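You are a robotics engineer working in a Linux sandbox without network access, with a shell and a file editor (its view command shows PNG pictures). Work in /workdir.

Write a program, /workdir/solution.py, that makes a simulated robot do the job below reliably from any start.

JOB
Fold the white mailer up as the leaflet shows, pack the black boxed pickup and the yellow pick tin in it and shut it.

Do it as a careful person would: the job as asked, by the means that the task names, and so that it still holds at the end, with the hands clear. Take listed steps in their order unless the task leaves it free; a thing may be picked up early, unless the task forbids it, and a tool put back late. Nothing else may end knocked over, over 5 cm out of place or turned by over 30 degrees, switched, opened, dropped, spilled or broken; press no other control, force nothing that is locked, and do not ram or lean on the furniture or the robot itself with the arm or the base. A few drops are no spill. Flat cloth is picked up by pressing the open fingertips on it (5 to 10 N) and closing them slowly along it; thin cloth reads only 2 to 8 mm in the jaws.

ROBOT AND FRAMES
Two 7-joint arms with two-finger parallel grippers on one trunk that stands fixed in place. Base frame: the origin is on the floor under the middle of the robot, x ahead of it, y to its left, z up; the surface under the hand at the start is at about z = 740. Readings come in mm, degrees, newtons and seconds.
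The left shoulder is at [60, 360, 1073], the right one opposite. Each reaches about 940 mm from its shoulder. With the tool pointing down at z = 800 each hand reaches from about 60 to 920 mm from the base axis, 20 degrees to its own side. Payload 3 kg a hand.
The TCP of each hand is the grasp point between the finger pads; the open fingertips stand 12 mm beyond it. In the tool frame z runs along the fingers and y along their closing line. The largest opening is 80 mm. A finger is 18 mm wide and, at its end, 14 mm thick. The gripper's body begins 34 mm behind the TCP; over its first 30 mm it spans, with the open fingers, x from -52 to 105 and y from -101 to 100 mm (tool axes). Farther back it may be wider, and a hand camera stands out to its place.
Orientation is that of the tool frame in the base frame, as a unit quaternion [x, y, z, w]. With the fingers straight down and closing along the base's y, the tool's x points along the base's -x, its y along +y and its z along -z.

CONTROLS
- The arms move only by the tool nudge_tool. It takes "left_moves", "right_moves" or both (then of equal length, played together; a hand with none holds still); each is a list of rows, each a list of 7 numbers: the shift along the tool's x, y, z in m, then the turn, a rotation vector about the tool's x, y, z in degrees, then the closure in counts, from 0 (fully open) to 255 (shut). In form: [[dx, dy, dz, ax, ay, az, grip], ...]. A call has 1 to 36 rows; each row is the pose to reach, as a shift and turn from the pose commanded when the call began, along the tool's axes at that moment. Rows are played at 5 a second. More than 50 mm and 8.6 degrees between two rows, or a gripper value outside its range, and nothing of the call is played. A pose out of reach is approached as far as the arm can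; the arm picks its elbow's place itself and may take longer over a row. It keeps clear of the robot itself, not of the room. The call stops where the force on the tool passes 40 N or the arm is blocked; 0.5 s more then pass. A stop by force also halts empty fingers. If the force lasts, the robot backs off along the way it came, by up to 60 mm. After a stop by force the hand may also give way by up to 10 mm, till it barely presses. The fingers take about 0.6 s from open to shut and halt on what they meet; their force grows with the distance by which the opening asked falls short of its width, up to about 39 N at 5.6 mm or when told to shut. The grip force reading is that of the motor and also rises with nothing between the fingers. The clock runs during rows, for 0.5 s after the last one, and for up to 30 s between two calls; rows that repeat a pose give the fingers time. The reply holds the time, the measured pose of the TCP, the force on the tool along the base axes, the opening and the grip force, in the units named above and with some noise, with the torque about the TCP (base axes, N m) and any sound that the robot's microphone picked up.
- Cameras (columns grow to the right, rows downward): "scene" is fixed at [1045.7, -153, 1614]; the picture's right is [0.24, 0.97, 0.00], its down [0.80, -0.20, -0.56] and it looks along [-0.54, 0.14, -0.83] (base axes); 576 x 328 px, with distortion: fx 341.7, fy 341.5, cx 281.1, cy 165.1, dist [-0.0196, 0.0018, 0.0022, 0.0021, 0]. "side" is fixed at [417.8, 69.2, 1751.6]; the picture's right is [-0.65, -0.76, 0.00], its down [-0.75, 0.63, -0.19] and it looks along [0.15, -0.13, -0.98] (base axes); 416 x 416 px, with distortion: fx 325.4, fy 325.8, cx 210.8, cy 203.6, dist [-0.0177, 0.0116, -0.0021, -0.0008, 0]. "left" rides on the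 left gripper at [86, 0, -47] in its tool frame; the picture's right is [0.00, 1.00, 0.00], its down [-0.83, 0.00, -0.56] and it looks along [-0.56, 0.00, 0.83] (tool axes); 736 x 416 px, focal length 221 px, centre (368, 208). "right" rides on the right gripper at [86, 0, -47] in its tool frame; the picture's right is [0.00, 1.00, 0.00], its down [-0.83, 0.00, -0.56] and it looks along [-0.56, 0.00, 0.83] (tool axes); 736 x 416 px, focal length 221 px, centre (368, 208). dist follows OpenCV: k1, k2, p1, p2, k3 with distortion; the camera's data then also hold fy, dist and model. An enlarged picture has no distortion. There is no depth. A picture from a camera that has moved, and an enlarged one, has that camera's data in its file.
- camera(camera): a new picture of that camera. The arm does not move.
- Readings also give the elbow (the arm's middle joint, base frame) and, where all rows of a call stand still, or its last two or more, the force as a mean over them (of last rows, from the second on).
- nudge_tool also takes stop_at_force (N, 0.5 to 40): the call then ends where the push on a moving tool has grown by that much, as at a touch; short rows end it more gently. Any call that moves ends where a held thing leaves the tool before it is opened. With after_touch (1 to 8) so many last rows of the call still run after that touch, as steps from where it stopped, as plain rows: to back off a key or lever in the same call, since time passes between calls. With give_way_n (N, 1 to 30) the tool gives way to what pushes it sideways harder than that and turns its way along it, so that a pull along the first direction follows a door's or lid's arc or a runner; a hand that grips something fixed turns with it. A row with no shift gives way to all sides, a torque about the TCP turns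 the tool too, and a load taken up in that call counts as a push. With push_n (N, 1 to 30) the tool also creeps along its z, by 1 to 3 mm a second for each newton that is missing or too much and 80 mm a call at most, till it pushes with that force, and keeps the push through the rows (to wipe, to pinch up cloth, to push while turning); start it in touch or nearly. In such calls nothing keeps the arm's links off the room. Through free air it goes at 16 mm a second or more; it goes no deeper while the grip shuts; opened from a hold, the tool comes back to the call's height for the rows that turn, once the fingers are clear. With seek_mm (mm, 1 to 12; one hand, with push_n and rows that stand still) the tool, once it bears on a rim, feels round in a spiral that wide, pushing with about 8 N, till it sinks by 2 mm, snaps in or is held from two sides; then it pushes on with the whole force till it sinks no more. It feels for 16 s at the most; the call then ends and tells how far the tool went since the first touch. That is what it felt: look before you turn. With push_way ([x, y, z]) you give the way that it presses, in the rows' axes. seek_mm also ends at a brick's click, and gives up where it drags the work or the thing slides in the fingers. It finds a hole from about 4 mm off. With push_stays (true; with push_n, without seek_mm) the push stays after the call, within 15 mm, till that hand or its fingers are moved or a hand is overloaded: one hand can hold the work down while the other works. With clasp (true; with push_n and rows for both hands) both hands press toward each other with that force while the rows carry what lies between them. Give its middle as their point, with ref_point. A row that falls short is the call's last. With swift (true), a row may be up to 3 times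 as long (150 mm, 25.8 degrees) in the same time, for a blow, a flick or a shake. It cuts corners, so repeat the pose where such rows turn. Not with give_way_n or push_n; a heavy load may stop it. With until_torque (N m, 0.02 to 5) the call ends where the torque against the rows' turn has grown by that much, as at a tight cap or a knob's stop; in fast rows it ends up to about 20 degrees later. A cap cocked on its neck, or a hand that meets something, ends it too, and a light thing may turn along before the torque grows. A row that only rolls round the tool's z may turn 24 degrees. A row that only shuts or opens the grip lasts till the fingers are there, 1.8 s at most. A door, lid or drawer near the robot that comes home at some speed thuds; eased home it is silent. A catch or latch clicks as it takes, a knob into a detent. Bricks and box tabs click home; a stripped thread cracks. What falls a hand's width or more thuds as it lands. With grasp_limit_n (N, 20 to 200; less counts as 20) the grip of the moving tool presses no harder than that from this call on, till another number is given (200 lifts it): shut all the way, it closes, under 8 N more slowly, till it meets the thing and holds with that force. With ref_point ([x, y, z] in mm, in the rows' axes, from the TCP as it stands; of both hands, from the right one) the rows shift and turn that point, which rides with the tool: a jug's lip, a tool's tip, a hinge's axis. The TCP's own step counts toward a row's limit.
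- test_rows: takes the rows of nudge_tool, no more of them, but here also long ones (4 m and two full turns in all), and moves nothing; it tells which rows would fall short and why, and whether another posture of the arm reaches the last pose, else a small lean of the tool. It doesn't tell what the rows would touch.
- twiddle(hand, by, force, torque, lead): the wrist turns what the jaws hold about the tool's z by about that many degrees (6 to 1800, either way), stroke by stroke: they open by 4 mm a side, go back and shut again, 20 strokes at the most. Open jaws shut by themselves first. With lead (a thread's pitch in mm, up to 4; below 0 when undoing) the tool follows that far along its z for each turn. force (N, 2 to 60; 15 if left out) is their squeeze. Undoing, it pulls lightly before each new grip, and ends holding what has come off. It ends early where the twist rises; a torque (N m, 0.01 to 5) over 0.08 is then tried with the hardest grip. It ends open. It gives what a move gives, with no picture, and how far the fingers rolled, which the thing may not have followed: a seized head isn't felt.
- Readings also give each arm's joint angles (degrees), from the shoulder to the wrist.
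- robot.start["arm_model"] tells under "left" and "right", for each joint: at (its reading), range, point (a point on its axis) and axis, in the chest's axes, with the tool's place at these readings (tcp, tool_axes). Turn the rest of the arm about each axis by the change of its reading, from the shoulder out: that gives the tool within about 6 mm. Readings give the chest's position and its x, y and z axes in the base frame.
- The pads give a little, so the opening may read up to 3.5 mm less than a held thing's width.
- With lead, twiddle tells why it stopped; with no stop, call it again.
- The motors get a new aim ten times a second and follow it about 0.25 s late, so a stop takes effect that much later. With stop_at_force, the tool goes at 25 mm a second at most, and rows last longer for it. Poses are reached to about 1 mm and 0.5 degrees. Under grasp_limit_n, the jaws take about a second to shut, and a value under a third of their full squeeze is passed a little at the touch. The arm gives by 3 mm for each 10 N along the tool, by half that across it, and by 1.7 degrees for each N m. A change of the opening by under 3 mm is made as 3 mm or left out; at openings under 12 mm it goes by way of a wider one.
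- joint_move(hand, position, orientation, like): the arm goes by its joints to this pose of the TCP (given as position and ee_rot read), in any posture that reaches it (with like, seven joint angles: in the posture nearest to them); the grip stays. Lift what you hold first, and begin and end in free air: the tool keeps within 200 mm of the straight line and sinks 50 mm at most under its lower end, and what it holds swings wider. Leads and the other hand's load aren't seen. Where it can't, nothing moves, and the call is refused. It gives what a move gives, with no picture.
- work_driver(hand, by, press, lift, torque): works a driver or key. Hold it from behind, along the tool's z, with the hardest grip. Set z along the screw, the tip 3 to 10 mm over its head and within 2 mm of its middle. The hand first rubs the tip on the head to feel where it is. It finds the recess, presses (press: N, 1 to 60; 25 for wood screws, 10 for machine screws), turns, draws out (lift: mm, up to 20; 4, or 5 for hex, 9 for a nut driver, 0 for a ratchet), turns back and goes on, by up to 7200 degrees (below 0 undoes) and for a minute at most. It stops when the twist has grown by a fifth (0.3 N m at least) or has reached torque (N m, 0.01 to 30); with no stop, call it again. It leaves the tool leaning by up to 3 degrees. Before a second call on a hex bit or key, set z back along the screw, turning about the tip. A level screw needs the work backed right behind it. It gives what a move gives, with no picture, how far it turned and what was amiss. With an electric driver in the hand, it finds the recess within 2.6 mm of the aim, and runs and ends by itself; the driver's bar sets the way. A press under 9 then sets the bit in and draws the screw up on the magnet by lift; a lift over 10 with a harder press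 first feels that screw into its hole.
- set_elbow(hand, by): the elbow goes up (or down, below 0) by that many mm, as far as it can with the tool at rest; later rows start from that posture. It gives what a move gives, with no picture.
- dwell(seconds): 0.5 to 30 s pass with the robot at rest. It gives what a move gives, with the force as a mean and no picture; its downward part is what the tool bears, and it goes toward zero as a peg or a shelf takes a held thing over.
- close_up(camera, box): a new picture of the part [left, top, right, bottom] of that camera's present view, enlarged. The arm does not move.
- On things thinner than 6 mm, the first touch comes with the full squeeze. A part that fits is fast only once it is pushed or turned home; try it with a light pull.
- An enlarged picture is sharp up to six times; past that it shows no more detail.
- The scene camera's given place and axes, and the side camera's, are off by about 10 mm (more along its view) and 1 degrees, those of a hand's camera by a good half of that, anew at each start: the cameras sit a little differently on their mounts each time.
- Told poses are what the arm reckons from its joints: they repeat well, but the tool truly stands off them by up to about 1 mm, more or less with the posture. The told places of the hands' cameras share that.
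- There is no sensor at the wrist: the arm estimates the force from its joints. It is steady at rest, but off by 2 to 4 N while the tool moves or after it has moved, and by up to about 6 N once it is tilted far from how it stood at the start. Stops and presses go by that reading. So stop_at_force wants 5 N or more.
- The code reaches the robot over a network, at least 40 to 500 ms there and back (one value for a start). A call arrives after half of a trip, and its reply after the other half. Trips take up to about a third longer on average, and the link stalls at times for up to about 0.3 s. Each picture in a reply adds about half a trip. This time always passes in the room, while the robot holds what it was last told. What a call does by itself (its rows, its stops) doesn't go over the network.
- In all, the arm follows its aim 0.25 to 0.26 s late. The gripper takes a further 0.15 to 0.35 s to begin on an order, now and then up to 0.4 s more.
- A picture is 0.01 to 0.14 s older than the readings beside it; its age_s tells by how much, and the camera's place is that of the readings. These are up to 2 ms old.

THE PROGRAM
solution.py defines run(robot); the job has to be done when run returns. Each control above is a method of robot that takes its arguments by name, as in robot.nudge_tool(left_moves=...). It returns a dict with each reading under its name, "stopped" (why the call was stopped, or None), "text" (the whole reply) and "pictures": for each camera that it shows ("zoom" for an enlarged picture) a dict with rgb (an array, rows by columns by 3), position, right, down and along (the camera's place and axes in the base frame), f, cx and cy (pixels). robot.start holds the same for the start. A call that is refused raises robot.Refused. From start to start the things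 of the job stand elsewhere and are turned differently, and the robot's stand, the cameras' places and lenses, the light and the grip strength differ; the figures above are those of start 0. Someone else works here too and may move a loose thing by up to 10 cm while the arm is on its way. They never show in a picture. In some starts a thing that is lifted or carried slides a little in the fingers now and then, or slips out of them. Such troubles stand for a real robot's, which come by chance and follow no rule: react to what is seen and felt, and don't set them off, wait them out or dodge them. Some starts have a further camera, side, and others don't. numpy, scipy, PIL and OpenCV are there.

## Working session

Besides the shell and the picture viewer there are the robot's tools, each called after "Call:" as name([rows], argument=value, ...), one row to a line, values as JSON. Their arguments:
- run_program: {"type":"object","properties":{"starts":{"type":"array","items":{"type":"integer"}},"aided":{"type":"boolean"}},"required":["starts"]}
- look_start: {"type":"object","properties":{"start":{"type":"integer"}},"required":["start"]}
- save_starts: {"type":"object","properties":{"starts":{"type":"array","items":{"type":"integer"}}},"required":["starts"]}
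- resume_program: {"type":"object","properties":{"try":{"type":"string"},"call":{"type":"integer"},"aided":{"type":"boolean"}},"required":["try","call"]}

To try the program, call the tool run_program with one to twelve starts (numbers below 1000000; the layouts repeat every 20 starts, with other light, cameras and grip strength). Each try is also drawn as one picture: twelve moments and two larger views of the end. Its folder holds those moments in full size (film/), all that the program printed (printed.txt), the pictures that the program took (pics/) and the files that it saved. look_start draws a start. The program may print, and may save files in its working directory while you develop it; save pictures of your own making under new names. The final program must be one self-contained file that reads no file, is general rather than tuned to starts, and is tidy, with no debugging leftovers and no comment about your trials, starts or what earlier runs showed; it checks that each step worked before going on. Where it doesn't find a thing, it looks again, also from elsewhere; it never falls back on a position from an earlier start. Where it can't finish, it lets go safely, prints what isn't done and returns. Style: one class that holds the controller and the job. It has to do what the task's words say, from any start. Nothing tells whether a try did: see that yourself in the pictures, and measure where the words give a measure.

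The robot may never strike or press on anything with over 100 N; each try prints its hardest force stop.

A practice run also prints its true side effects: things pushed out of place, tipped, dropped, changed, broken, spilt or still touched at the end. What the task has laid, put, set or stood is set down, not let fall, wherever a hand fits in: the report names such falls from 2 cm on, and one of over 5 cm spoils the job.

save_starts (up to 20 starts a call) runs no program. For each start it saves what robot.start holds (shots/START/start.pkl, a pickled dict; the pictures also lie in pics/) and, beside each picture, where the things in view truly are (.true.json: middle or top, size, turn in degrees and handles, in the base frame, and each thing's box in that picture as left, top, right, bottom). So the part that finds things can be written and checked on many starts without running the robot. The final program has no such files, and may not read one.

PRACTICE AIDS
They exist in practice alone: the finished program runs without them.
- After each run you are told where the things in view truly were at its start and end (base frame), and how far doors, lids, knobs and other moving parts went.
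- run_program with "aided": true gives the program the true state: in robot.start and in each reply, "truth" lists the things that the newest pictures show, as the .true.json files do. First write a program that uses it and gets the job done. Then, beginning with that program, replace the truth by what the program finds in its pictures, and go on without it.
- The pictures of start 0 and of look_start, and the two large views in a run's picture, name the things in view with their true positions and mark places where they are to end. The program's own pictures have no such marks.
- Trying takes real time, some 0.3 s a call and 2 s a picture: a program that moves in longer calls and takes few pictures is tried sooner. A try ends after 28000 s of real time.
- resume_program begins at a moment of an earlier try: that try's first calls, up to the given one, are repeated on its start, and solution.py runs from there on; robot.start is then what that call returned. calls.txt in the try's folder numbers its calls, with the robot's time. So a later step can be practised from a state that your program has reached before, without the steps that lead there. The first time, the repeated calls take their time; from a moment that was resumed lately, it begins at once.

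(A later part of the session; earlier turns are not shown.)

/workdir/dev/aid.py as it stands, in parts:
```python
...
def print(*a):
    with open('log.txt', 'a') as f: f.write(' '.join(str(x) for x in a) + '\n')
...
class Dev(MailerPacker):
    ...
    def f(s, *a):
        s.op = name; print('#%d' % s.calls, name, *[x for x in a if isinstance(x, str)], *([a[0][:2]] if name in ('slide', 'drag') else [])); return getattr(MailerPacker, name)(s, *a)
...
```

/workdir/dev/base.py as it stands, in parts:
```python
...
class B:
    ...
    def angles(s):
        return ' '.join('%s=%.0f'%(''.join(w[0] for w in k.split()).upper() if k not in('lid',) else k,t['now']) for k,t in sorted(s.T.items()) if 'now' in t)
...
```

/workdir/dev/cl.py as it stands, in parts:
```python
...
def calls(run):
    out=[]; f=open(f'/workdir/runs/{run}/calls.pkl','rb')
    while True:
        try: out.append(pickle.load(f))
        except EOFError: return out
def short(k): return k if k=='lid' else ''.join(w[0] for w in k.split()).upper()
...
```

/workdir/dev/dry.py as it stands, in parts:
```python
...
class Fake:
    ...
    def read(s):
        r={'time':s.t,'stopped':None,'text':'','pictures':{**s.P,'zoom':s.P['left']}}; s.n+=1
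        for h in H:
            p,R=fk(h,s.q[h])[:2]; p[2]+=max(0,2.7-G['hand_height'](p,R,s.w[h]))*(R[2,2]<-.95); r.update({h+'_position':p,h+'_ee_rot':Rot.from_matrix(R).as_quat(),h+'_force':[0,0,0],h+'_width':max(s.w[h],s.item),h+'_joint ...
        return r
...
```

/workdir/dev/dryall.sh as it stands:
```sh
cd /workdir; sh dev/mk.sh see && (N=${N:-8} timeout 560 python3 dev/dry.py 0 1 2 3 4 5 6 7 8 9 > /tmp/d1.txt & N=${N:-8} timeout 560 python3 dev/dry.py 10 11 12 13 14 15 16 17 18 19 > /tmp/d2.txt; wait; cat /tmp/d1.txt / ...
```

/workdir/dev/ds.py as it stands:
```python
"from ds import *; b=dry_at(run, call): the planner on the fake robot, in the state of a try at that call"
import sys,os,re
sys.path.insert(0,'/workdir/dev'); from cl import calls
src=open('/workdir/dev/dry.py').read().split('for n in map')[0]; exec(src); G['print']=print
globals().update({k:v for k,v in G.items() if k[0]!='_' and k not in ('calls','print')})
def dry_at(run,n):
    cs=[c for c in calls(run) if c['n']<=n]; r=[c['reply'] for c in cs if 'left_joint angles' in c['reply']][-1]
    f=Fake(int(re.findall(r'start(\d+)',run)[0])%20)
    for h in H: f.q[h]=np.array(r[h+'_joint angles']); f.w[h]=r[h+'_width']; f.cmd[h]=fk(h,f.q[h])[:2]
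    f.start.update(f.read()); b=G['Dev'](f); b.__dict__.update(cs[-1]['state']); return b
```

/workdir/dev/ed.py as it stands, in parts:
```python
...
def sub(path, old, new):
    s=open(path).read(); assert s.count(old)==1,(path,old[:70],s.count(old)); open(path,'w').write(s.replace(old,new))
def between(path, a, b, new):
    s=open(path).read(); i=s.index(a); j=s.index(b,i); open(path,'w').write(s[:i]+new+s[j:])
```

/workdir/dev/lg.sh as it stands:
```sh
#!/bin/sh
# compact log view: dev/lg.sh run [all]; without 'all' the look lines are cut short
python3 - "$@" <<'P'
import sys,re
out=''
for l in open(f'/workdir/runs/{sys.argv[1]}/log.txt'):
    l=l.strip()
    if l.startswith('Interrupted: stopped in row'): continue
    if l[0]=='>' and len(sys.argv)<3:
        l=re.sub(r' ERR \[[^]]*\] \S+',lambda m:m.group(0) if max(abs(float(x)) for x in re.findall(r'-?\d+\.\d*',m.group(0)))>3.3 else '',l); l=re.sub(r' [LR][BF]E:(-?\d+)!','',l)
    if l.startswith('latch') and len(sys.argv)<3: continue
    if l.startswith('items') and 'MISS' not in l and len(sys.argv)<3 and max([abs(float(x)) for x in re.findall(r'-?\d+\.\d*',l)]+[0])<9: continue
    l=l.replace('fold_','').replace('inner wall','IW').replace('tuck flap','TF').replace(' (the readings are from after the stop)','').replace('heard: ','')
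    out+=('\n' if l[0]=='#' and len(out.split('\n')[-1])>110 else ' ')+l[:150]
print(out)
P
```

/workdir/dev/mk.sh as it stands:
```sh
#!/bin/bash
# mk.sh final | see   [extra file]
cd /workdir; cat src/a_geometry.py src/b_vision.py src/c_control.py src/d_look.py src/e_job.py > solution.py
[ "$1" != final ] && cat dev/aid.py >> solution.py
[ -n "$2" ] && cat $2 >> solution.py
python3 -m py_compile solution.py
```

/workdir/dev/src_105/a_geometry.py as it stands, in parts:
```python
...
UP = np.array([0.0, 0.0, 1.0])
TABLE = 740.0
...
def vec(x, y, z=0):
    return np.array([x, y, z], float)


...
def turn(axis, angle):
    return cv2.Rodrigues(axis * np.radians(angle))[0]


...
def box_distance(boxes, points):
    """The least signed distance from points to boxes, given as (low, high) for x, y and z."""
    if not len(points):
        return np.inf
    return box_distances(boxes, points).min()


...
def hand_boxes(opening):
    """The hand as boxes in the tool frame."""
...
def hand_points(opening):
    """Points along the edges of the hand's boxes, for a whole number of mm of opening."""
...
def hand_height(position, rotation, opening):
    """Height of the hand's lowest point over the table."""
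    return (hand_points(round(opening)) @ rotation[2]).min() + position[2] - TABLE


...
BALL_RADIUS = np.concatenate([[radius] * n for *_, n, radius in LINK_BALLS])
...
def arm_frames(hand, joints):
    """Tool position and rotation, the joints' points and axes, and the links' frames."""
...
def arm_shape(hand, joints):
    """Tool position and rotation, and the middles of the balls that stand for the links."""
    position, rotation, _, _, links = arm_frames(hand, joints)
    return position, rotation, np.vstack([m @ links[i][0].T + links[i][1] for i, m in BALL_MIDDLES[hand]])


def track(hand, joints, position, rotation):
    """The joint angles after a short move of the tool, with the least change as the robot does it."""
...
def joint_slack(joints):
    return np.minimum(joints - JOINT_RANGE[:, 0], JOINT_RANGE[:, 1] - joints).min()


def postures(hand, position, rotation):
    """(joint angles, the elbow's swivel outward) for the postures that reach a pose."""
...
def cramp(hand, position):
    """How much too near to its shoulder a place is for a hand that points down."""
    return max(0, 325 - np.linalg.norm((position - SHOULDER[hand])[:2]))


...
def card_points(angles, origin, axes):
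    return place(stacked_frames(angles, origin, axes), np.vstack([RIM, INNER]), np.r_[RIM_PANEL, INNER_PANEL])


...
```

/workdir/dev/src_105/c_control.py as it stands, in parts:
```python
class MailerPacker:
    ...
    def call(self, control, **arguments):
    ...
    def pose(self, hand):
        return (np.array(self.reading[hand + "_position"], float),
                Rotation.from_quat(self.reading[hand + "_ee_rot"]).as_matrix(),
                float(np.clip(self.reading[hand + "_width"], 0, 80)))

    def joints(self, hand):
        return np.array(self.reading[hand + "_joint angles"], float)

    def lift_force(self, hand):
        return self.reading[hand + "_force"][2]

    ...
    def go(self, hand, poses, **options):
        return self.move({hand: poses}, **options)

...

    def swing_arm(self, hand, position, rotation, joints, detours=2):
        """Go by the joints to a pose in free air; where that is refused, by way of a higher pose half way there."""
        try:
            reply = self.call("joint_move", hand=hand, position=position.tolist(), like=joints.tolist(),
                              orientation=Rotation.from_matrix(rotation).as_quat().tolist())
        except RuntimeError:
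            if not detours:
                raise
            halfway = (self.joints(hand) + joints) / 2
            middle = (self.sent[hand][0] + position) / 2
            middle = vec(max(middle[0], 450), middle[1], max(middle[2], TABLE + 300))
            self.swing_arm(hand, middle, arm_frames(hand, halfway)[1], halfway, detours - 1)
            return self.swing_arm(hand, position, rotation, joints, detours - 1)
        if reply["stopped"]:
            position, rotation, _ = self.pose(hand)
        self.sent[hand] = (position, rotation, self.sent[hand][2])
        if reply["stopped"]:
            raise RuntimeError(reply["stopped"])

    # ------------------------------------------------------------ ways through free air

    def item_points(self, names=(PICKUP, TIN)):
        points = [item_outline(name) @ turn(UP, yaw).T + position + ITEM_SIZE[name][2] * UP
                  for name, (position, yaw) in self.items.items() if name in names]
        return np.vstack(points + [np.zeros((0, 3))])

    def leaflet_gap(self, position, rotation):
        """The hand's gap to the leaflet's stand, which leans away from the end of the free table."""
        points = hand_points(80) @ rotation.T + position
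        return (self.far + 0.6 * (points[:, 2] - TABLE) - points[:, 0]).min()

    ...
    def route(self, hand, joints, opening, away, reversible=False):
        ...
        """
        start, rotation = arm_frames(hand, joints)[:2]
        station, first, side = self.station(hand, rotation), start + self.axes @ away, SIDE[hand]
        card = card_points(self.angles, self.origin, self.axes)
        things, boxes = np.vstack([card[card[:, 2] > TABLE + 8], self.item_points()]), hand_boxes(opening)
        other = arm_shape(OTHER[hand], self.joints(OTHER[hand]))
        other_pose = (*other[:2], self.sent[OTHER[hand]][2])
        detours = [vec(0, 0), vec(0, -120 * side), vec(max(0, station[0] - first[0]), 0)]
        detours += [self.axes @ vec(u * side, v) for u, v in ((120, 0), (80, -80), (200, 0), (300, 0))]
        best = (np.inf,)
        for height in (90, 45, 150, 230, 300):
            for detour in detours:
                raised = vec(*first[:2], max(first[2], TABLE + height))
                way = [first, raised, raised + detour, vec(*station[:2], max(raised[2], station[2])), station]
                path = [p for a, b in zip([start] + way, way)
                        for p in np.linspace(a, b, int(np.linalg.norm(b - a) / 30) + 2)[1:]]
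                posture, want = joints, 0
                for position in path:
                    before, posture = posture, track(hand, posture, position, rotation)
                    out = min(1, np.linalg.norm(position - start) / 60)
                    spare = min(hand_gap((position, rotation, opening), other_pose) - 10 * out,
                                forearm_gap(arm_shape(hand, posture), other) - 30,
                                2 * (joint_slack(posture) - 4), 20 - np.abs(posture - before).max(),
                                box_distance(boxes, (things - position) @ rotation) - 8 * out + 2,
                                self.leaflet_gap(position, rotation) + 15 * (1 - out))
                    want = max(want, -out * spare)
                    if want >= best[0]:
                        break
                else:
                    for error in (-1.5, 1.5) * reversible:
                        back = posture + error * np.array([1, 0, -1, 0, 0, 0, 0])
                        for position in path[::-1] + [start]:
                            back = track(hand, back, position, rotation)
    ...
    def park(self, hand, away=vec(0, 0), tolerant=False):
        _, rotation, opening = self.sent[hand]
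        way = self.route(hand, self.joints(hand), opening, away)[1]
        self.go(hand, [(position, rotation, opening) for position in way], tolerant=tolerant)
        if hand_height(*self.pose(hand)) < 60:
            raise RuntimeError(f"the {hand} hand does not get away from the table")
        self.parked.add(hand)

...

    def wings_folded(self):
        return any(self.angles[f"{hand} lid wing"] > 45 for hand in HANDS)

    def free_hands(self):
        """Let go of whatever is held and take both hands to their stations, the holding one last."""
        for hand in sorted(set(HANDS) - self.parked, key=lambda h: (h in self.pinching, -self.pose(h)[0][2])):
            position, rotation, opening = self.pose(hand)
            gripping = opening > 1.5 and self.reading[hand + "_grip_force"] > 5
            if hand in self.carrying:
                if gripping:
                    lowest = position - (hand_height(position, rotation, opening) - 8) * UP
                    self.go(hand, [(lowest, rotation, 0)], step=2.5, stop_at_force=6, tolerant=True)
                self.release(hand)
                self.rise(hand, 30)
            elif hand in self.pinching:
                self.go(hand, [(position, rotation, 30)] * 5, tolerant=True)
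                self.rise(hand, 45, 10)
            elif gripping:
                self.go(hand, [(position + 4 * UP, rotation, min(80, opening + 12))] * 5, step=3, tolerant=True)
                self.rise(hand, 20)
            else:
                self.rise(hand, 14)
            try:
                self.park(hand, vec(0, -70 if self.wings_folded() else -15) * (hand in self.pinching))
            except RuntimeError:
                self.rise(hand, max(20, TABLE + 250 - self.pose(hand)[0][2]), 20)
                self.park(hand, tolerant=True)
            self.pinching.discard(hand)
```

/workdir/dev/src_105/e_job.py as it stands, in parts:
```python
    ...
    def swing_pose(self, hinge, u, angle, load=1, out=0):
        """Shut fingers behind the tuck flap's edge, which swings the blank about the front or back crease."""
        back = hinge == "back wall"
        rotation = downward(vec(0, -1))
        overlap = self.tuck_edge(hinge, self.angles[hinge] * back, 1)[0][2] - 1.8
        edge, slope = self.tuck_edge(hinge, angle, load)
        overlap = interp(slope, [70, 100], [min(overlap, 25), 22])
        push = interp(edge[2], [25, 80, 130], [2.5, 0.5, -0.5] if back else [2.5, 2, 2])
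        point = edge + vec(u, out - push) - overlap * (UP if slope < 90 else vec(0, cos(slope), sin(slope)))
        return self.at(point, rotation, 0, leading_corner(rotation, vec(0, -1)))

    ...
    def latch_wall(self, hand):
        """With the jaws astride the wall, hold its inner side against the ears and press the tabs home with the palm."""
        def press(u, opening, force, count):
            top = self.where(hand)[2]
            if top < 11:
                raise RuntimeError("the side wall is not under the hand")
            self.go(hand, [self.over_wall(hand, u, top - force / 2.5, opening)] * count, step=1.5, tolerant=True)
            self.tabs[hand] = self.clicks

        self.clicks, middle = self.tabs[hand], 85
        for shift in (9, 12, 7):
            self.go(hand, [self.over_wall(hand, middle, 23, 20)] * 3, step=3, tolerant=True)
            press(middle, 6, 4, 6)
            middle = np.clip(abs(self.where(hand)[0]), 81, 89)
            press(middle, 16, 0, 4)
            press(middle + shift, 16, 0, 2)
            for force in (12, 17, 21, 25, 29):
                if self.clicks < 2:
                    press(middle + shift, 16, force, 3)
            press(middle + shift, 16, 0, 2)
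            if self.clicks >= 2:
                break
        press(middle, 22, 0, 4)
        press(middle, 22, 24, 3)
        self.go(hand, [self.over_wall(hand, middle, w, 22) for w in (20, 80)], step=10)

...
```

```bash
cd /workdir && sh dev/lg.sh 105_start51 | tail -4; PYTHONPATH=dev:$PYTHONPATH python3 - <<'P'
from cl import *
for run in ('105_start56','105_start51','105_start46'):
    print(run)
    cs=calls(run); first=[c['n'] for c in cs if c['op']=='fold_wing'][0]
    for c in cs:
        r=c['reply']; s=c['state']
        if not first<=c['n']<first+18 or 'left_position' not in r: continue
        Z=Rotation.from_euler('z',s['yaw'],degrees=True).as_matrix(); o=[]
        for hand in ('left','right'):
            R=Rotation.from_quat(r[hand+'_ee_rot']).as_matrix(); o.append(((np.array(r[hand+'_position'])+R[:,2]*11.6-s['origin'])@Z).round())
        T={t['name']:t for t in r.get('truth') or []}; m=T.get('white mailer')
        print(c['n'],c['control'][:5],''.join(k[0] for k in c['kw'] if 'moves' in k),*o,'w%.0f'%r['right_width'],m and (m['centre'][:2],m['yaw']),*['%s=%.0f'%(short(k[13:]),t['now']) for k,t in T.items() if short(k[13:]) in ('LLW','TF','lid','BW')])
P
```

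```text
#378 roll_wall right click, click >24 463,-56,-90 ROW=91 RWT=90 RIW=88 q0.91 #420 pack pick tin >27 449,-63,-101 BW=90 q0.95 RIW:92! inside28 pick tin True
#451 pack pickup >31 449,-64,-102 RLW=3 q0.92 RIW:92! inside32 pickup True #476 wing left >33 449,-64,-102 lid=0 LLW=88 q0.93 RIW:92!
#497 drag [461.2 -20. ] >34 459,-20,-90 TF=21 LIW=88 RBE=83 q0.93 LIW:92! RIW:92! #512 wing right >35 458,-17,-90 RLW=89 q0.94 RIW:92!
#533 shut >36 447,-16,-91 lid=90 TF=83 LBE=84 q0.99 RIW:92! END 1366 s cpu 42
105_start56
476 joint  [-294.    1.  282.] [300. 133. 108.] w55 ([463.0, -141.0], -90.0) LLW=0 lid=1 TF=20 BW=89
477 nudge r [-294.    1.  281.] [ 30. -54.  75.] w36 ([463.0, -141.0], -90.0) lid=1 BW=89
478 nudge r [-294.    1.  282.] [ 30. -55.  36.] w36 ([463.0, -141.0], -90.0) BW=89 lid=1
479 nudge r [-294.    1.  282.] [ 30. -55.  36.] w3 ([462.0, -142.0], -90.0) BW=89 lid=1
480 nudge r [-294.    1.  282.] [ 30. -54.  36.] w3 ([462.0, -142.0], -90.0) BW=89 lid=1
481 joint  [-288.  136.  194.] [ 30. -54.  36.] w3 ([462.0, -142.0], -90.0) BW=89 lid=1
482 nudge l [-115.   80.  116.] [ 30. -54.  36.] w3 ([462.0, -141.0], -90.0) LLW=0 BW=89
483 nudge l [-51.  22. 119.] [ 30. -54.  36.] w3 ([464.0, -142.0], -90.0) LLW=150 lid=1 TF=20
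484 dwell  [-52.  23. 119.] [ 30. -54.  36.] w3 ([464.0, -142.0], -90.0) LLW=150 lid=1 TF=20
485 nudge l [-101.   20.  114.] [ 30. -54.  36.] w3 ([464.0, -142.0], -90.0) LLW=88
486 nudge l [-289.  136.  194.] [ 30. -54.  36.] w3 ([464.0, -142.0], -90.0) BW=89 lid=1
487 nudge r [-289.  136.  193.] [ 29. -54.  32.] w30 ([464.0, -142.0], -90.0) BW=89 lid=1
488 nudge r [-289.  136.  193.] [ 30. -54.  77.] w30 ([464.0, -142.0], -90.0) lid=1 BW=89
489 nudge r [-289.  136.  193.] [300. 134. 107.] w30 ([472.0, -148.0], -84.0) LLW=88 lid=1
490 joint  [-202.  -34.  306.] [301. 134. 107.] w30 ([472.0, -148.0], -84.0) LLW=88 TF=20 lid=1
491 dwell  [-202.  -34.  306.] [301. 134. 107.] w30 ([472.0, -148.0], -84.0) LLW=88 TF=20 lid=1
492 joint  [-202.  -34.  306.] [202.  34. 305.] w30 ([472.0, -148.0], -84.0) TF=20 LLW=88 lid=1
493 dwell  [-202.  -34.  306.] [202.  34. 305.] w30 ([472.0, -148.0], -84.0) TF=20 LLW=88 lid=1
105_start51
477 joint  [-288.  -59.  281.] [264. 207. 108.] w56 ([449.0, -63.0], -101.0) LLW=0 lid=3 BW=91 TF=22
478 nudge r [-288.  -59.  281.] [ 30. -54.  75.] w36 ([449.0, -63.0], -101.0) lid=-0 BW=90
479 nudge r [-288.  -59.  281.] [ 29. -55.  36.] w36 ([449.0, -63.0], -101.0) BW=90 lid=0
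480 nudge r [-288.  -59.  281.] [ 30. -55.  36.] w3 ([448.0, -64.0], -102.0) BW=90 lid=1
481 nudge r [-288.  -60.  282.] [ 29. -55.  36.] w3 ([448.0, -64.0], -102.0) BW=90 lid=1
482 joint  [-313.   86.  194.] [ 29. -55.  36.] w3 ([448.0, -64.0], -102.0) BW=90 lid=1
483 nudge l [-116.   78.  116.] [ 29. -55.  36.] w3 ([448.0, -64.0], -102.0) LLW=0 BW=90
484 nudge l [-52.  19. 117.] [ 29. -55.  36.] w3 ([449.0, -64.0], -102.0) LLW=147 lid=1 TF=22
485 dwell  [-52.  19. 117.] [ 29. -55.  36.] w3 ([449.0, -64.0], -102.0) LLW=146 lid=1 TF=22
486 nudge l [-100.   17.  112.] [ 29. -55.  36.] w3 ([449.0, -64.0], -102.0) LLW=86
487 nudge l [-313.   86.  194.] [ 29. -55.  36.] w3 ([449.0, -64.0], -102.0) BW=90 lid=0
488 nudge r [-313.   86.  194.] [ 29. -55.  32.] w30 ([449.0, -64.0], -102.0) BW=90 lid=0
489 nudge r [-313.   86.  194.] [ 30. -55.  77.] w30 ([449.0, -64.0], -102.0) lid=0 BW=90
490 nudge r [-314.   86.  194.] [263. 208. 108.] w30 ([449.0, -64.0], -102.0) LLW=86 lid=0
491 joint  [-190.  -75.  306.] [263. 208. 108.] w30 ([449.0, -64.0], -102.0) LLW=86 TF=21 lid=0
492 dwell  [-191.  -75.  306.] [263. 208. 108.] w30 ([449.0, -64.0], -102.0) LLW=86 TF=21 lid=0
493 joint  [-191.  -75.  306.] [190.  75. 305.] w30 ([449.0, -64.0], -102.0) TF=21 LLW=86 lid=0
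494 dwell  [-191.  -75.  306.] [190.  75. 305.] w30 ([449.0, -64.0], -102.0) TF=21 LLW=86 lid=0
105_start46
477 joint  [-294.   -8.  281.] [296. 158. 108.] w56 ([458.0, -26.0], -91.0) LLW=0 lid=-0 TF=23 BW=89
478 nudge r [-294.   -8.  281.] [ 30. -54.  75.] w36 ([458.0, -26.0], -91.0) lid=-0 BW=89
479 nudge r [-294.   -8.  281.] [ 30. -55.  36.] w36 ([458.0, -26.0], -91.0) BW=89 lid=-0
480 nudge r [-294.   -8.  281.] [ 30. -55.  36.] w3 ([456.0, -27.0], -92.0) BW=90 lid=-0
481 nudge r [-294.   -8.  281.] [ 30. -55.  36.] w3 ([456.0, -27.0], -92.0) BW=90 lid=-0
482 joint  [-293.  142.  194.] [ 30. -55.  36.] w3 ([456.0, -27.0], -92.0) BW=90 lid=-0
483 nudge l [-115.   81.  114.] [ 30. -55.  36.] w3 ([456.0, -27.0], -92.0) LLW=0 BW=90
484 nudge l [-51.  24. 119.] [ 30. -54.  35.] w3 ([457.0, -28.0], -92.0) LLW=148 lid=-2 TF=23
485 dwell  [-51.  24. 119.] [ 30. -54.  35.] w3 ([457.0, -28.0], -92.0) LLW=147 lid=-2 TF=23
486 nudge l [-101.   21.  115.] [ 30. -54.  35.] w3 ([457.0, -27.0], -92.0) LLW=87
487 nudge l [-294.  141.  194.] [ 30. -54.  35.] w3 ([457.0, -27.0], -92.0) BW=89 lid=-1
488 nudge r [-294.  141.  194.] [ 31. -55.  32.] w30 ([457.0, -27.0], -92.0) BW=89 lid=-1
489 nudge r [-294.  141.  194.] [ 31. -55.  76.] w30 ([457.0, -27.0], -92.0) lid=-1 BW=89
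490 nudge r [-293.  141.  194.] [295. 158. 108.] w30 ([457.0, -27.0], -92.0) LLW=87 lid=-1
491 joint  [-201.  -41.  306.] [295. 158. 108.] w30 ([457.0, -27.0], -92.0) LLW=87 TF=23 lid=-1
492 dwell  [-201.  -41.  305.] [295. 158. 108.] w30 ([457.0, -27.0], -92.0) LLW=87 TF=23 lid=-1
493 joint  [-201.  -41.  305.] [201.  40. 305.] w30 ([457.0, -27.0], -92.0) TF=23 LLW=87 lid=-1
494 dwell  [-201.  -41.  305.] [201.  41. 305.] w30 ([457.0, -27.0], -92.0) TF=23 LLW=87 lid=-1
```

```bash
cd /workdir && cat > dev/bx.py <<'P'
"python3 dev/bx.py run first last [hinges]: both hands in the box frame and the true place of the mailer and the items"
import sys; sys.path.insert(0,'/workdir/dev'); from cl import *
for c in calls(sys.argv[1]):
    r=c['reply']; s=c['state']
    if not int(sys.argv[2])<=c['n']<=int(sys.argv[3]) or 'left_position' not in r: continue
    Z=Rotation.from_euler('z',s['yaw'],degrees=True).as_matrix(); o=[]
    for hand in ('left','right'):
        R=Rotation.from_quat(r[hand+'_ee_rot']).as_matrix()
        if hand+'_moves' in c['kw'] or c['kw'].get('hand')==hand: o+=[hand[0],((np.array(r[hand+'_position'])+R[:,2]*11.6-s['origin'])@Z).round(),'w%.0f F%.0f'%(r[hand+'_width'],r[hand+'_force'][2])]
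    if not o: continue
    T={t['name']:t for t in r.get('truth') or []}; m=T.get('white mailer')
    its=['%s%s'%(k.split()[-1],((np.array(t['centre'])-s['origin'])@Z).round()) for k,t in T.items() if k.split()[-1] in sys.argv[4:]]
    print(c['n'],c['control'][:5],*o,m and '%.0f,%.0f,%.0f'%(*m['centre'][:2],m['yaw']),*['%s=%.0f'%(short(k[13:]),t['now']) for k,t in T.items() if 'now' in t and short(k[13:]) in sys.argv[4:]],*its,(r.get('stopped') or '')[:70],*[l for l in r['text'].splitlines() if 'heard' in l])
P
python3 dev/bx.py 105_start51 421 434 BW lid TF tin; echo; python3 dev/bx.py 105_start57 445 505 pickup
```

```text
421 joint r [299. 151. 110.] w22 F-0 463,-56,-90 lid=0 TF=22 BW=89 tin[339. -62.   8.] lid[ -0.  55. 113.] 
422 nudge r [336. -60.  65.] w75 F0 463,-56,-90 TF=22 tin[339. -62.   8.] 
424 nudge r [339. -65.   7.] w75 F0 463,-56,-90 TF=22 tin[339. -62.   8.] 
425 nudge r [339. -65.   7.] w48 F0 463,-56,-90 TF=22 tin[339. -65.   8.] 
426 nudge r [339. -65.   7.] w48 F0 463,-56,-90 TF=22 tin[339. -65.   8.] 
427 nudge r [339. -65.  45.] w48 F-1 463,-56,-90 TF=22 tin[339. -65.  47.] 
428 nudge r [265. -20.  90.] w48 F-1 463,-56,-90 lid=0 BW=89 TF=22 tin[265. -20.  92.] lid[ -0.  55. 113.] 
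429 nudge r [23. -3. 85.] w48 F0 463,-56,-90 lid=0 BW=89 TF=22 tin[24. -4. 86.] lid[ -0.  55. 113.] 
430 nudge r [24. -3. 21.] w48 F0 463,-56,-90 BW=89 lid=0 tin[24. -3. 22.] lid[ -0.  55. 113.] 
431 nudge r [24. -3. 21.] w56 F-0 463,-56,-90 BW=89 lid=0 tin[24. -3. 11.] lid[ -0.  55. 113.] 
432 nudge r [ 24. -28.  90.] w56 F-0 463,-56,-90 lid=0 BW=89 TF=22 tin[24. -3. 11.] lid[ -0.  55. 113.] 
433 nudge r [300. 151. 109.] w56 F-0 463,-56,-90 lid=0 TF=22 BW=89 tin[24. -3. 11.] lid[ -0.  55. 113.] 
434 joint l [-202.  -35.  306.] w30 F2 463,-56,-90 TF=22 lid=0 tin[24. -3. 11.] lid[ -0.  55. 113.] 

446 joint r [259. -24. 312.] w55 F-0 465,-82,-87 pickup[-323.   68.    9.] 
448 joint l [-260.   11.  312.] w30 F2 465,-82,-87 pickup[-323.   68.    9.] 
452 joint l [-287.  170.  109.] w30 F2 465,-82,-87 pickup[-323.   68.    9.] 
453 nudge l [-326.   65.   65.] w66 F0 465,-82,-87 pickup[-323.   68.    9.] 
455 nudge l [-332.   69.    9.] w66 F2 465,-82,-87 pickup[-323.   68.    9.] 
456 nudge l [-331.   69.    9.] w39 F2 465,-82,-87 pickup[-324.   66.    9.] 
457 nudge l [-331.   69.    9.] w39 F2 465,-82,-87 pickup[-324.   66.    9.] 
458 nudge l [-332.   69.   45.] w39 F-0 465,-82,-87 pickup[-324.   65.   44.] 
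459 nudge l [-281.   -4.   79.] w21 F0 465,-82,-87 pickup[-285.   13.    9.] stopped in row 12 (left hand): the held thing left the tool; the comma
460 nudge l [-265.  -28.   90.] w0 F2 465,-82,-87 pickup[-285.   13.    9.] 
461 nudge l [-265.  -28.   90.] w8 F2 465,-82,-87 pickup[-285.   13.    9.] 
462 nudge l [-265.  -28.  120.] w8 F-0 465,-82,-87 pickup[-285.   13.    9.] 
463 nudge l [-289.  172.  109.] w8 F1 465,-82,-87 pickup[-285.   13.    9.] 
464 joint l [-204.  -21.  306.] w8 F-0 465,-82,-87 pickup[-285.   13.    9.] 
466 joint r [203.  21. 306.] w55 F-1 465,-82,-87 pickup[-285.   13.    9.] 
471 joint l [-259.   11.  311.] w8 F1 465,-82,-87 pickup[-284.   13.    9.] 
473 joint r [259. -24. 311.] w55 F-0 465,-82,-87 pickup[-284.   13.    9.] 
481 joint l [-288.  172.  109.] w8 F0 465,-82,-87 pickup[-284.   13.    9.] 
482 nudge l [-288.    3.   66.] w66 F2 465,-82,-87 pickup[-284.   13.    9.] 
484 nudge l [-293.   -2.    9.] w66 F2 465,-82,-87 pickup[-284.   13.    9.] 
485 nudge l [-293.   -2.    9.] w40 F1 465,-82,-87 pickup[-283.   11.    9.] 
486 nudge l [-293.   -2.    9.] w40 F1 465,-82,-87 pickup[-283.   11.    9.] 
487 nudge l [-294.   -3.   45.] w39 F-1 465,-82,-87 pickup[-283.   10.   44.] 
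488 nudge l [-266.  -29.   90.] w39 F-1 465,-82,-87 pickup[-266.  -11.   90.] 
489 nudge l [-28.  -6.  85.] w39 F1 469,-81,-87 pickup[-29.  11.  84.] 
490 nudge l [-28.  -5.  21.] w39 F1 469,-81,-88 pickup[-29.  12.  21.] 
491 nudge l [-28.  -5.  22.] w47 F2 469,-81,-88 pickup[-30.  12.  12.] 
492 nudge l [-28. -30.  90.] w47 F1 469,-81,-88 pickup[-30.  12.  12.] 
493 nudge l [-289.  172.  110.] w47 F-0 469,-81,-88 pickup[-30.  12.  12.] 
494 joint l [-204.  -21.  306.] w47 F0 469,-81,-88 pickup[-30.  12.  12.] 
496 joint r [203.  21. 305.] w55 F-1 469,-81,-88 pickup[-30.  12.  12.] 
501 joint l [-294.   15.  282.] w47 F1 469,-81,-88 pickup[-29.   7.  12.] 
503 joint r [-26. -15. 281.] w55 F-0 469,-81,-88 pickup[-29.   7.  12.] 
```

```bash
cd /workdir && python3 dev/bx.py 105_start51 434 450 ; PYTHONPATH=dev:$PYTHONPATH python3 - <<'P'
from cl import *
for c in calls('105_start51'):
    r=c['reply']
    if 433<=c['n']<=440:
        T={t['name']:t for t in r.get('truth') or []}; m=T.get('white mailer')
        print(c['n'],c['control'],c['kw'].get('hand'),r.get('time'),m and (m['centre'],m['yaw']),r.get('right_joint angles'),r.get('right_position'),r.get('right_ee_rot'))
P
```

```text
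434 joint l [-202.  -35.  306.] w30 F2 463,-56,-90 
436 joint r [202.  34. 306.] w56 F0 449,-63,-101 
441 joint l [-288.  -58.  282.] w30 F1 449,-63,-101 
443 joint r [-26. -15. 281.] w56 F-1 449,-63,-101 
446 joint r [273. -37. 311.] w56 F-1 449,-63,-101 
448 joint l [-237. -139.  312.] w30 F0 449,-63,-101 
433 nudge_tool None 1076.0 ([463.0, -56.0, 741.0], -90.0) [-72.1, 55.7, 73.4, 126.0, -74.7, 52.8, 45.9] [612.8, -356.6, 860.5] [-0.003, 0.998, 0.001, 0.068]
434 joint_move left 1079.2 ([463.0, -56.0, 741.0], -90.0) [-72.1, 55.6, 73.4, 126.1, -74.8, 52.7, 46.1] [612.6, -356.3, 860.5] [-0.003, 0.998, 0.0, 0.069]
435 dwell None 1080.2 ([463.0, -56.0, 741.0], -90.0) [-72.1, 55.6, 73.4, 126.1, -74.8, 52.7, 46.1] [612.6, -356.4, 860.5] [-0.003, 0.998, 0.0, 0.069]
436 joint_move right 1084.8 ([449.0, -63.0, 741.0], -101.0) [58.9, -26.1, -48.4, 140.6, -5.6, 54.2, -74.0] [497.2, -261.3, 1057.3] [0.702, -0.7, -0.093, -0.092]
437 dwell None 1085.8 ([449.0, -63.0, 741.0], -101.0) [58.8, -26.0, -48.3, 140.6, -5.6, 54.1, -73.9] [497.4, -261.4, 1057.1] [0.701, -0.701, -0.093, -0.092]
438 close_up None None ([449.0, -63.0, 741.0], -101.0) None None None
439 close_up None None ([449.0, -63.0, 741.0], -101.0) None None None
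440 camera None None ([449.0, -63.0, 741.0], -101.0) None None None
```

```bash
cd /workdir && cat > dev/jm.py <<'P'
"python3 dev/jm.py runs: gaps along straight joint paths of all joint moves"
import sys; sys.path.insert(0,'/workdir/dev'); runs=sys.argv[1:]; sys.argv=sys.argv[:1]
from ds import *
for run in runs:
    last=None; out=[]
    for c in calls(run):
        r=c['reply']; s=c['state']
        if c['control']=='joint_move' and last:
            h=c['kw']['hand']; a,b=np.array(last[h+'_joint angles']),np.array(r[h+'_joint angles'])
            card=card_points(s['angles'],s['origin'],turn(UP,s['yaw'])); g=[]
            for t in np.linspace(0,1,21):
                p,R,balls=arm_shape(h,a+(b-a)*t); pts=hand_points(80)@R.T+p
                g.append([box_distance(hand_boxes(r[h+'_width']),(card-p)@R),(np.linalg.norm(balls[:,None]-card,axis=2).min(1)-BALL_RADIUS).min(),(s['far']+.6*(pts[:,2]-TABLE)-pts[:,0]).min()+999*(pts[:,2].min()>TABLE+270),pts[:,2].min()-TABLE])
            g=np.min(g,0)
            if (g<[35,35,10,45]).any(): out.append('%d%s %s %s'%(c['n'],h[0],c['op'][-8:],g.round().astype(int)))
        if 'left_joint angles' in r: last=r
    print(run[4:],*out,sep=' | ')
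P
python3 dev/jm.py $(cd runs; ls -d 105_*)
```

```text
start41 | 485r pack [ 55 114 186  41] | 492r pack [  6  86 328 221] | 495r pack [ 14  89 353 215] | 501l pack [ 72  77 125  14] | 514l pack [ 26  71 188   9] | 523r pack [  6  85 328 220] | 526r old_wing [ 22 102 122 108]
start42 | 477l pack [ 91  99 129  38]
start43 | 77l slide [101 183  39  39] | 95l slide [103 185  41  42] | 302r fold_ear [ 89 141  39  41] | 462r pack [ 53  98 114  28]
start45 | 539l pack [ 62  65 163 -18] | 552l pack [ 24  74 233  14]
start46 | 421r pack [ 50 104 168  34] | 436r pack [ 43  97 165  23] | 452l pack [ 55 114 154  42] | 465l pack [ 45 103 168  44]
start47 | 103r ack_wall [ 87 159 182  44] | 119r ack_wall [ 54 111 184  34] | 422r pack [ 54  95 112  35]
start48 | 104r ack_wall [ 91 163 186  44] | 120r ack_wall [ 57 113 189  33] | 420r pack [ 52  90 118  29] | 435r pack [ 32  81 155   8]
start51 | 421r pack [93 97 49 38] | 436r pack [ 35  87 111  13] | 477r old_wing [28 83 59 71]
start55 | 472r pack [ 55 114 169  38] | 488l pack [ 75  78 107  12] | 501l pack [ 24  72 170  11]
start56 | 420r pack [ 51 102 114  36] | 476r old_wing [ 0 21 39 38]
start57 | 506r old_wing [ 29  54 132  56]
start59 | 129r ack_wall [ 90 165 107  31] | 330r fold_ear [ 20  61  31 -31] | 340r fold_ear [28 96 98 16] | 522l pack [89 88 49 29] | 535l pack [ 48 105 115  38] | 547r old_wing [24 39 39 39]
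```

```bash
cd /workdir && PYTHONPATH=dev:$PYTHONPATH python3 - <<'P'
from ed import *
between(C,"    def swing_arm(","    # ------------------------------------------------------------ ways through free air",'''    def sweep_gap(self, hand, start, end):
        """How much nearer to things than at its ends a hand comes on the straight way between two postures."""
        card, boxes = card_points(self.angles, self.origin, self.axes), hand_boxes(80)
        gaps = [min(box_distance(boxes, (card - p) @ r), hand_height(p, r, 80) - 20, self.leaflet_gap(p, r) + 30)
                for p, r, *_ in (arm_frames(hand, joints) for joints in np.linspace(start, end, 13))]
        return min(gaps) - min(50, gaps[0], gaps[-1])

    def swing_arm(self, hand, position, rotation, joints, detours=2):
        """Go by the joints to a pose in free air; by way of a higher pose where the way is tight or refused."""
        reply, start = None, self.joints(hand)
        if not detours or self.sweep_gap(hand, start, joints) > -5:
            try:
                reply = self.call("joint_move", hand=hand, position=position.tolist(), like=joints.tolist(),
                                  orientation=Rotation.from_matrix(rotation).as_quat().tolist())
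            except RuntimeError:
                if not detours:
                    raise
        if reply is None:
            halfway, middle = (start + joints) / 2, (self.sent[hand][0] + position) / 2
            middle = vec(max(middle[0], 450), middle[1], max(middle[2] + 40, TABLE + 300))
            lowest, attitude = arm_frames(hand, halfway)[:2]
            for point in np.linspace(lowest, middle, 6):
                halfway = track(hand, halfway, point, attitude)
            self.swing_arm(hand, middle, attitude, halfway, detours - 1)
            return self.swing_arm(hand, position, rotation, joints, detours - 1)
        if reply["stopped"]:
            position, rotation, _ = self.pose(hand)
        self.sent[hand] = (position, rotation, self.sent[hand][2])
        if reply["stopped"]:
            raise RuntimeError(reply["stopped"])

''')
sub(C,"((120, 0), (80, -80), (200, 0), (300, 0))","((130, 45), (120, 0), (80, -80), (200, 0), (300, 0))")
sub(C,"""                                2 * (joint_slack(posture) - 4), 20 - np.abs(posture - before).max(),
""","""                                2 * (joint_slack(posture) - 4), 20 - np.abs(posture - before).max(),
                                0.5 * (max(cramp(hand, start), 40) + 2 - cramp(hand, position)),
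""")
between(C,"    def wings_folded(","    def free_hands(","")
sub(C,"""            try:
                self.park(hand, vec(0, -70 if self.wings_folded() else -15) * (hand in self.pinching))""","""            try:
                back = 70 if self.angles[f"{hand} lid wing"] > 45 else 15
                self.park(hand, vec(0, -back * (hand in self.pinching)))""")
sub(J,"""        point = edge + vec(u, out - push) - overlap""","""        out *= max(1, self.angles["tuck flap"] / 20)  # a flap that looks steep may lie flatter and reach farther
        point = edge + vec(u, out - push) - overlap""")
sub(J,"""        press(middle, 22, 24, 3)
""","""        press(middle, 22, 22, 3)
        for _ in range(2):
            if self.lift_force(hand) < 23:
                self.go(hand, [(self.sent[hand][0] - (26 - self.lift_force(hand)) / 3.3 * UP, *self.sent[hand][1:])] * 3,
                        step=1.2, tolerant=True)
""")
P
grep -n wings_folded src/*.py; cat dev/ed.py; sh dev/mk.sh see; cat > /tmp/t.py <<'P'
import sys; runs=sys.argv[1:]; sys.argv=sys.argv[:1]
from ds import *
def gaps(s,h,a,b):
    card=card_points(s.angles,s.origin,s.axes); g=[]
    for t in np.linspace(0,1,21):
        p,R,balls=arm_shape(h,a+(b-a)*t); pts=hand_points(80)@R.T+p
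        g.append([box_distance(hand_boxes(60),(card-p)@R),s.leaflet_gap(p,R),pts[:,2].min()-TABLE,joint_slack(a+(b-a)*t)])
    return np.min(g,0)
for run in runs:
    cs=calls(run); b=dry_at(run,20); out=[]; last=None
    for c in cs:
        r=c['reply']
        if c['control']=='joint_move' and last:
            h=c['kw']['hand']; b.__dict__.update(c['state']); f=b.robot
            for k in H: f.q[k]=np.array(last[k+'_joint angles']); f.cmd[k]=fk(k,f.q[k])[:2]
            b.reading.update(f.read()); b.sent={k:b.pose(k) for k in H}; legs=[]; jm=Fake.joint_move
            def told(hand,**kw):
                a=f.q[hand]; x=jm(f,hand,**kw); legs.append(gaps(b,hand,a,f.q[hand])); return x
            f.joint_move=told
            b.swing_arm(h,np.array(c['kw']['position']),Rot.from_quat(c['kw']['orientation']).as_matrix(),np.array(c['kw']['like']))
            g=np.min(legs,0)
            if len(legs)>1 or (g<[30,0,45,2]).any(): out.append('%d%s x%d %s'%(c['n'],h[0],len(legs),g.round().astype(int)))
        if 'left_joint angles' in r: last=r
    print(run[4:],*out,sep=' | ')
P
PYTHONPATH=dev:$PYTHONPATH python3 /tmp/t.py $(cd runs; ls -d 105_*)
```

```text
A,V,C,L,J=['/workdir/src/%s.py'%n for n in ('a_geometry','b_vision','c_control','d_look','e_job')]
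def sub(path, old, new):
    s=open(path).read(); assert s.count(old)==1,(path,old[:70],s.count(old)); open(path,'w').write(s.replace(old,new))
def between(path, a, b, new):
    s=open(path).read(); i=s.index(a); j=s.index(b,i); open(path,'w').write(s[:i]+new+s[j:])
start41 | 19r x2 [138 153  85  40] | 36r x2 [132 153  81  37] | 470r x2 [ 65 189  76  23] | 485r x2 [ 71 186  75  33] | 492r x3 [ 59 353 274  34] | 495r x3 [ 62 382 276  23] | 501l x3 [133 125 108  23] | 514l x3 [103 188 107  22] | 523r x3 [ 59 352 274  34] | 526r x2 [ 66 123 108  46]
start42 | 461r x2 [ 75 193  86  35] | 477l x2 [113 129  76  24] | 490l x2 [ 62 194  84  26]
start43 | 77l x3 [180  40 108  17] | 80r x2 [129  38  88  19] | 95l x3 [177  41 108  18] | 97r x2 [132  38  91  22] | 155l x2 [91 97 73 18] | 158r x3 [123  97 108  19] | 302r x2 [106  40  73  33] | 322r x2 [ 63 101  83  33] | 462r x3 [ 81 115 102  17] | 493l x2 [81 66 82 21]
start45 | 508r x2 [ 78 231  77  38] | 523r x2 [ 71 231  79  34] | 539l x3 [151 162 103  27] | 552l x3 [103 233 107  24]
start46 | 16l x2 [118 115  92  33] | 34l x2 [140 132  97  23] | 421r x2 [ 54 168  65  22] | 436r x3 [101 168 105  33] | 452l x2 [ 61 153  72  24] | 465l x2 [ 63 168  79  24] | 519r x2 [153 103  82  33]
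start47 | 103r x2 [127 181  75  30] | 119r x2 [ 81 183  73  20] | 260r x2 [136  81 104  51] | 280r x2 [ 61 141  86  33] | 422r x2 [ 68 112  67  21] | 478r x2 [48 82 73 41]
start48 | 104r x2 [124 186  74  30] | 120r x2 [ 82 189  72  20] | 260r x2 [111  84  78  33] | 280r x2 [ 62 144  86  33] | 420r x2 [ 73 118  69  21] | 435r x3 [102 161 104  32] | 476r x2 [51 94 74 41]
start51 | 19r x2 [130 155  90  33] | 421r x3 [121  50 107  18] | 436r x3 [100 116 105  33] | 477r x2 [69 63 93 44]
start55 | 19r x2 [ 95 107  70  45] | 36r x2 [151 126  85  33] | 44r x2 [145 131  82  33] | 61r x2 [147 129  85  33] | 457r x2 [ 61 173  72  22] | 472r x2 [ 67 169  72  33] | 488l x3 [151 106 108  24] | 501l x3 [104 170 107  23]
start56 | 103r x2 [136 132  85  22] | 119r x3 [119 132 103  15] | 133r x3 [127 117 108  17] | 159r x2 [114  54  86  34] | 279r x2 [ 61 103  87  34] | 315r x2 [110  46  82  34] | 331r x2 [110  47  83  34] | 373r x2 [115  47  83  34] | 420r x3 [ 85 115 105  17] | 476r x2 [55 46 79 36]
start57 | 259r x2 [118 133  87  34] | 421r x2 [ 82 209  91  28] | 481l x2 [ 79 173  87  35] | 506r x2 [ 57 137  82  43]
start59 | 129r x3 [173 109 105  19] | 181r x2 [104  93  66  10] | 229r x2 [115  51  81  33] | 330r x3 [126  38  95  30] | 340r x3 [ 80 105 103  32] | 350r x2 [ 64 102  85  32] | 361r x2 [ 64 103  87  32] | 522l x3 [141  49 107  19] | 535l x2 [ 64 115  79  29] | 547r x2 [47 44 67 37]
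```

```bash
cd /workdir; FAR=40 sh dev/dryall.sh
```

```text
0 cpu=16
1 cpu=17
2 cpu=16
3 cpu=20
4 cpu=21
5 cpu=16
6 cpu=16
7 cpu=17
8 cpu=17
9 cpu=16
10 cpu=20
11 cpu=18
12 cpu=18
13 cpu=16
14 cpu=22
15 cpu=16
16 cpu=18
17 cpu=17
18 cpu=20 |TIGHT slide left fore 156 joint 3 leaflet 200 item 44 |TIGHT slide left fore 125 joint 3 leaflet 61 item 53
19 cpu=18
```

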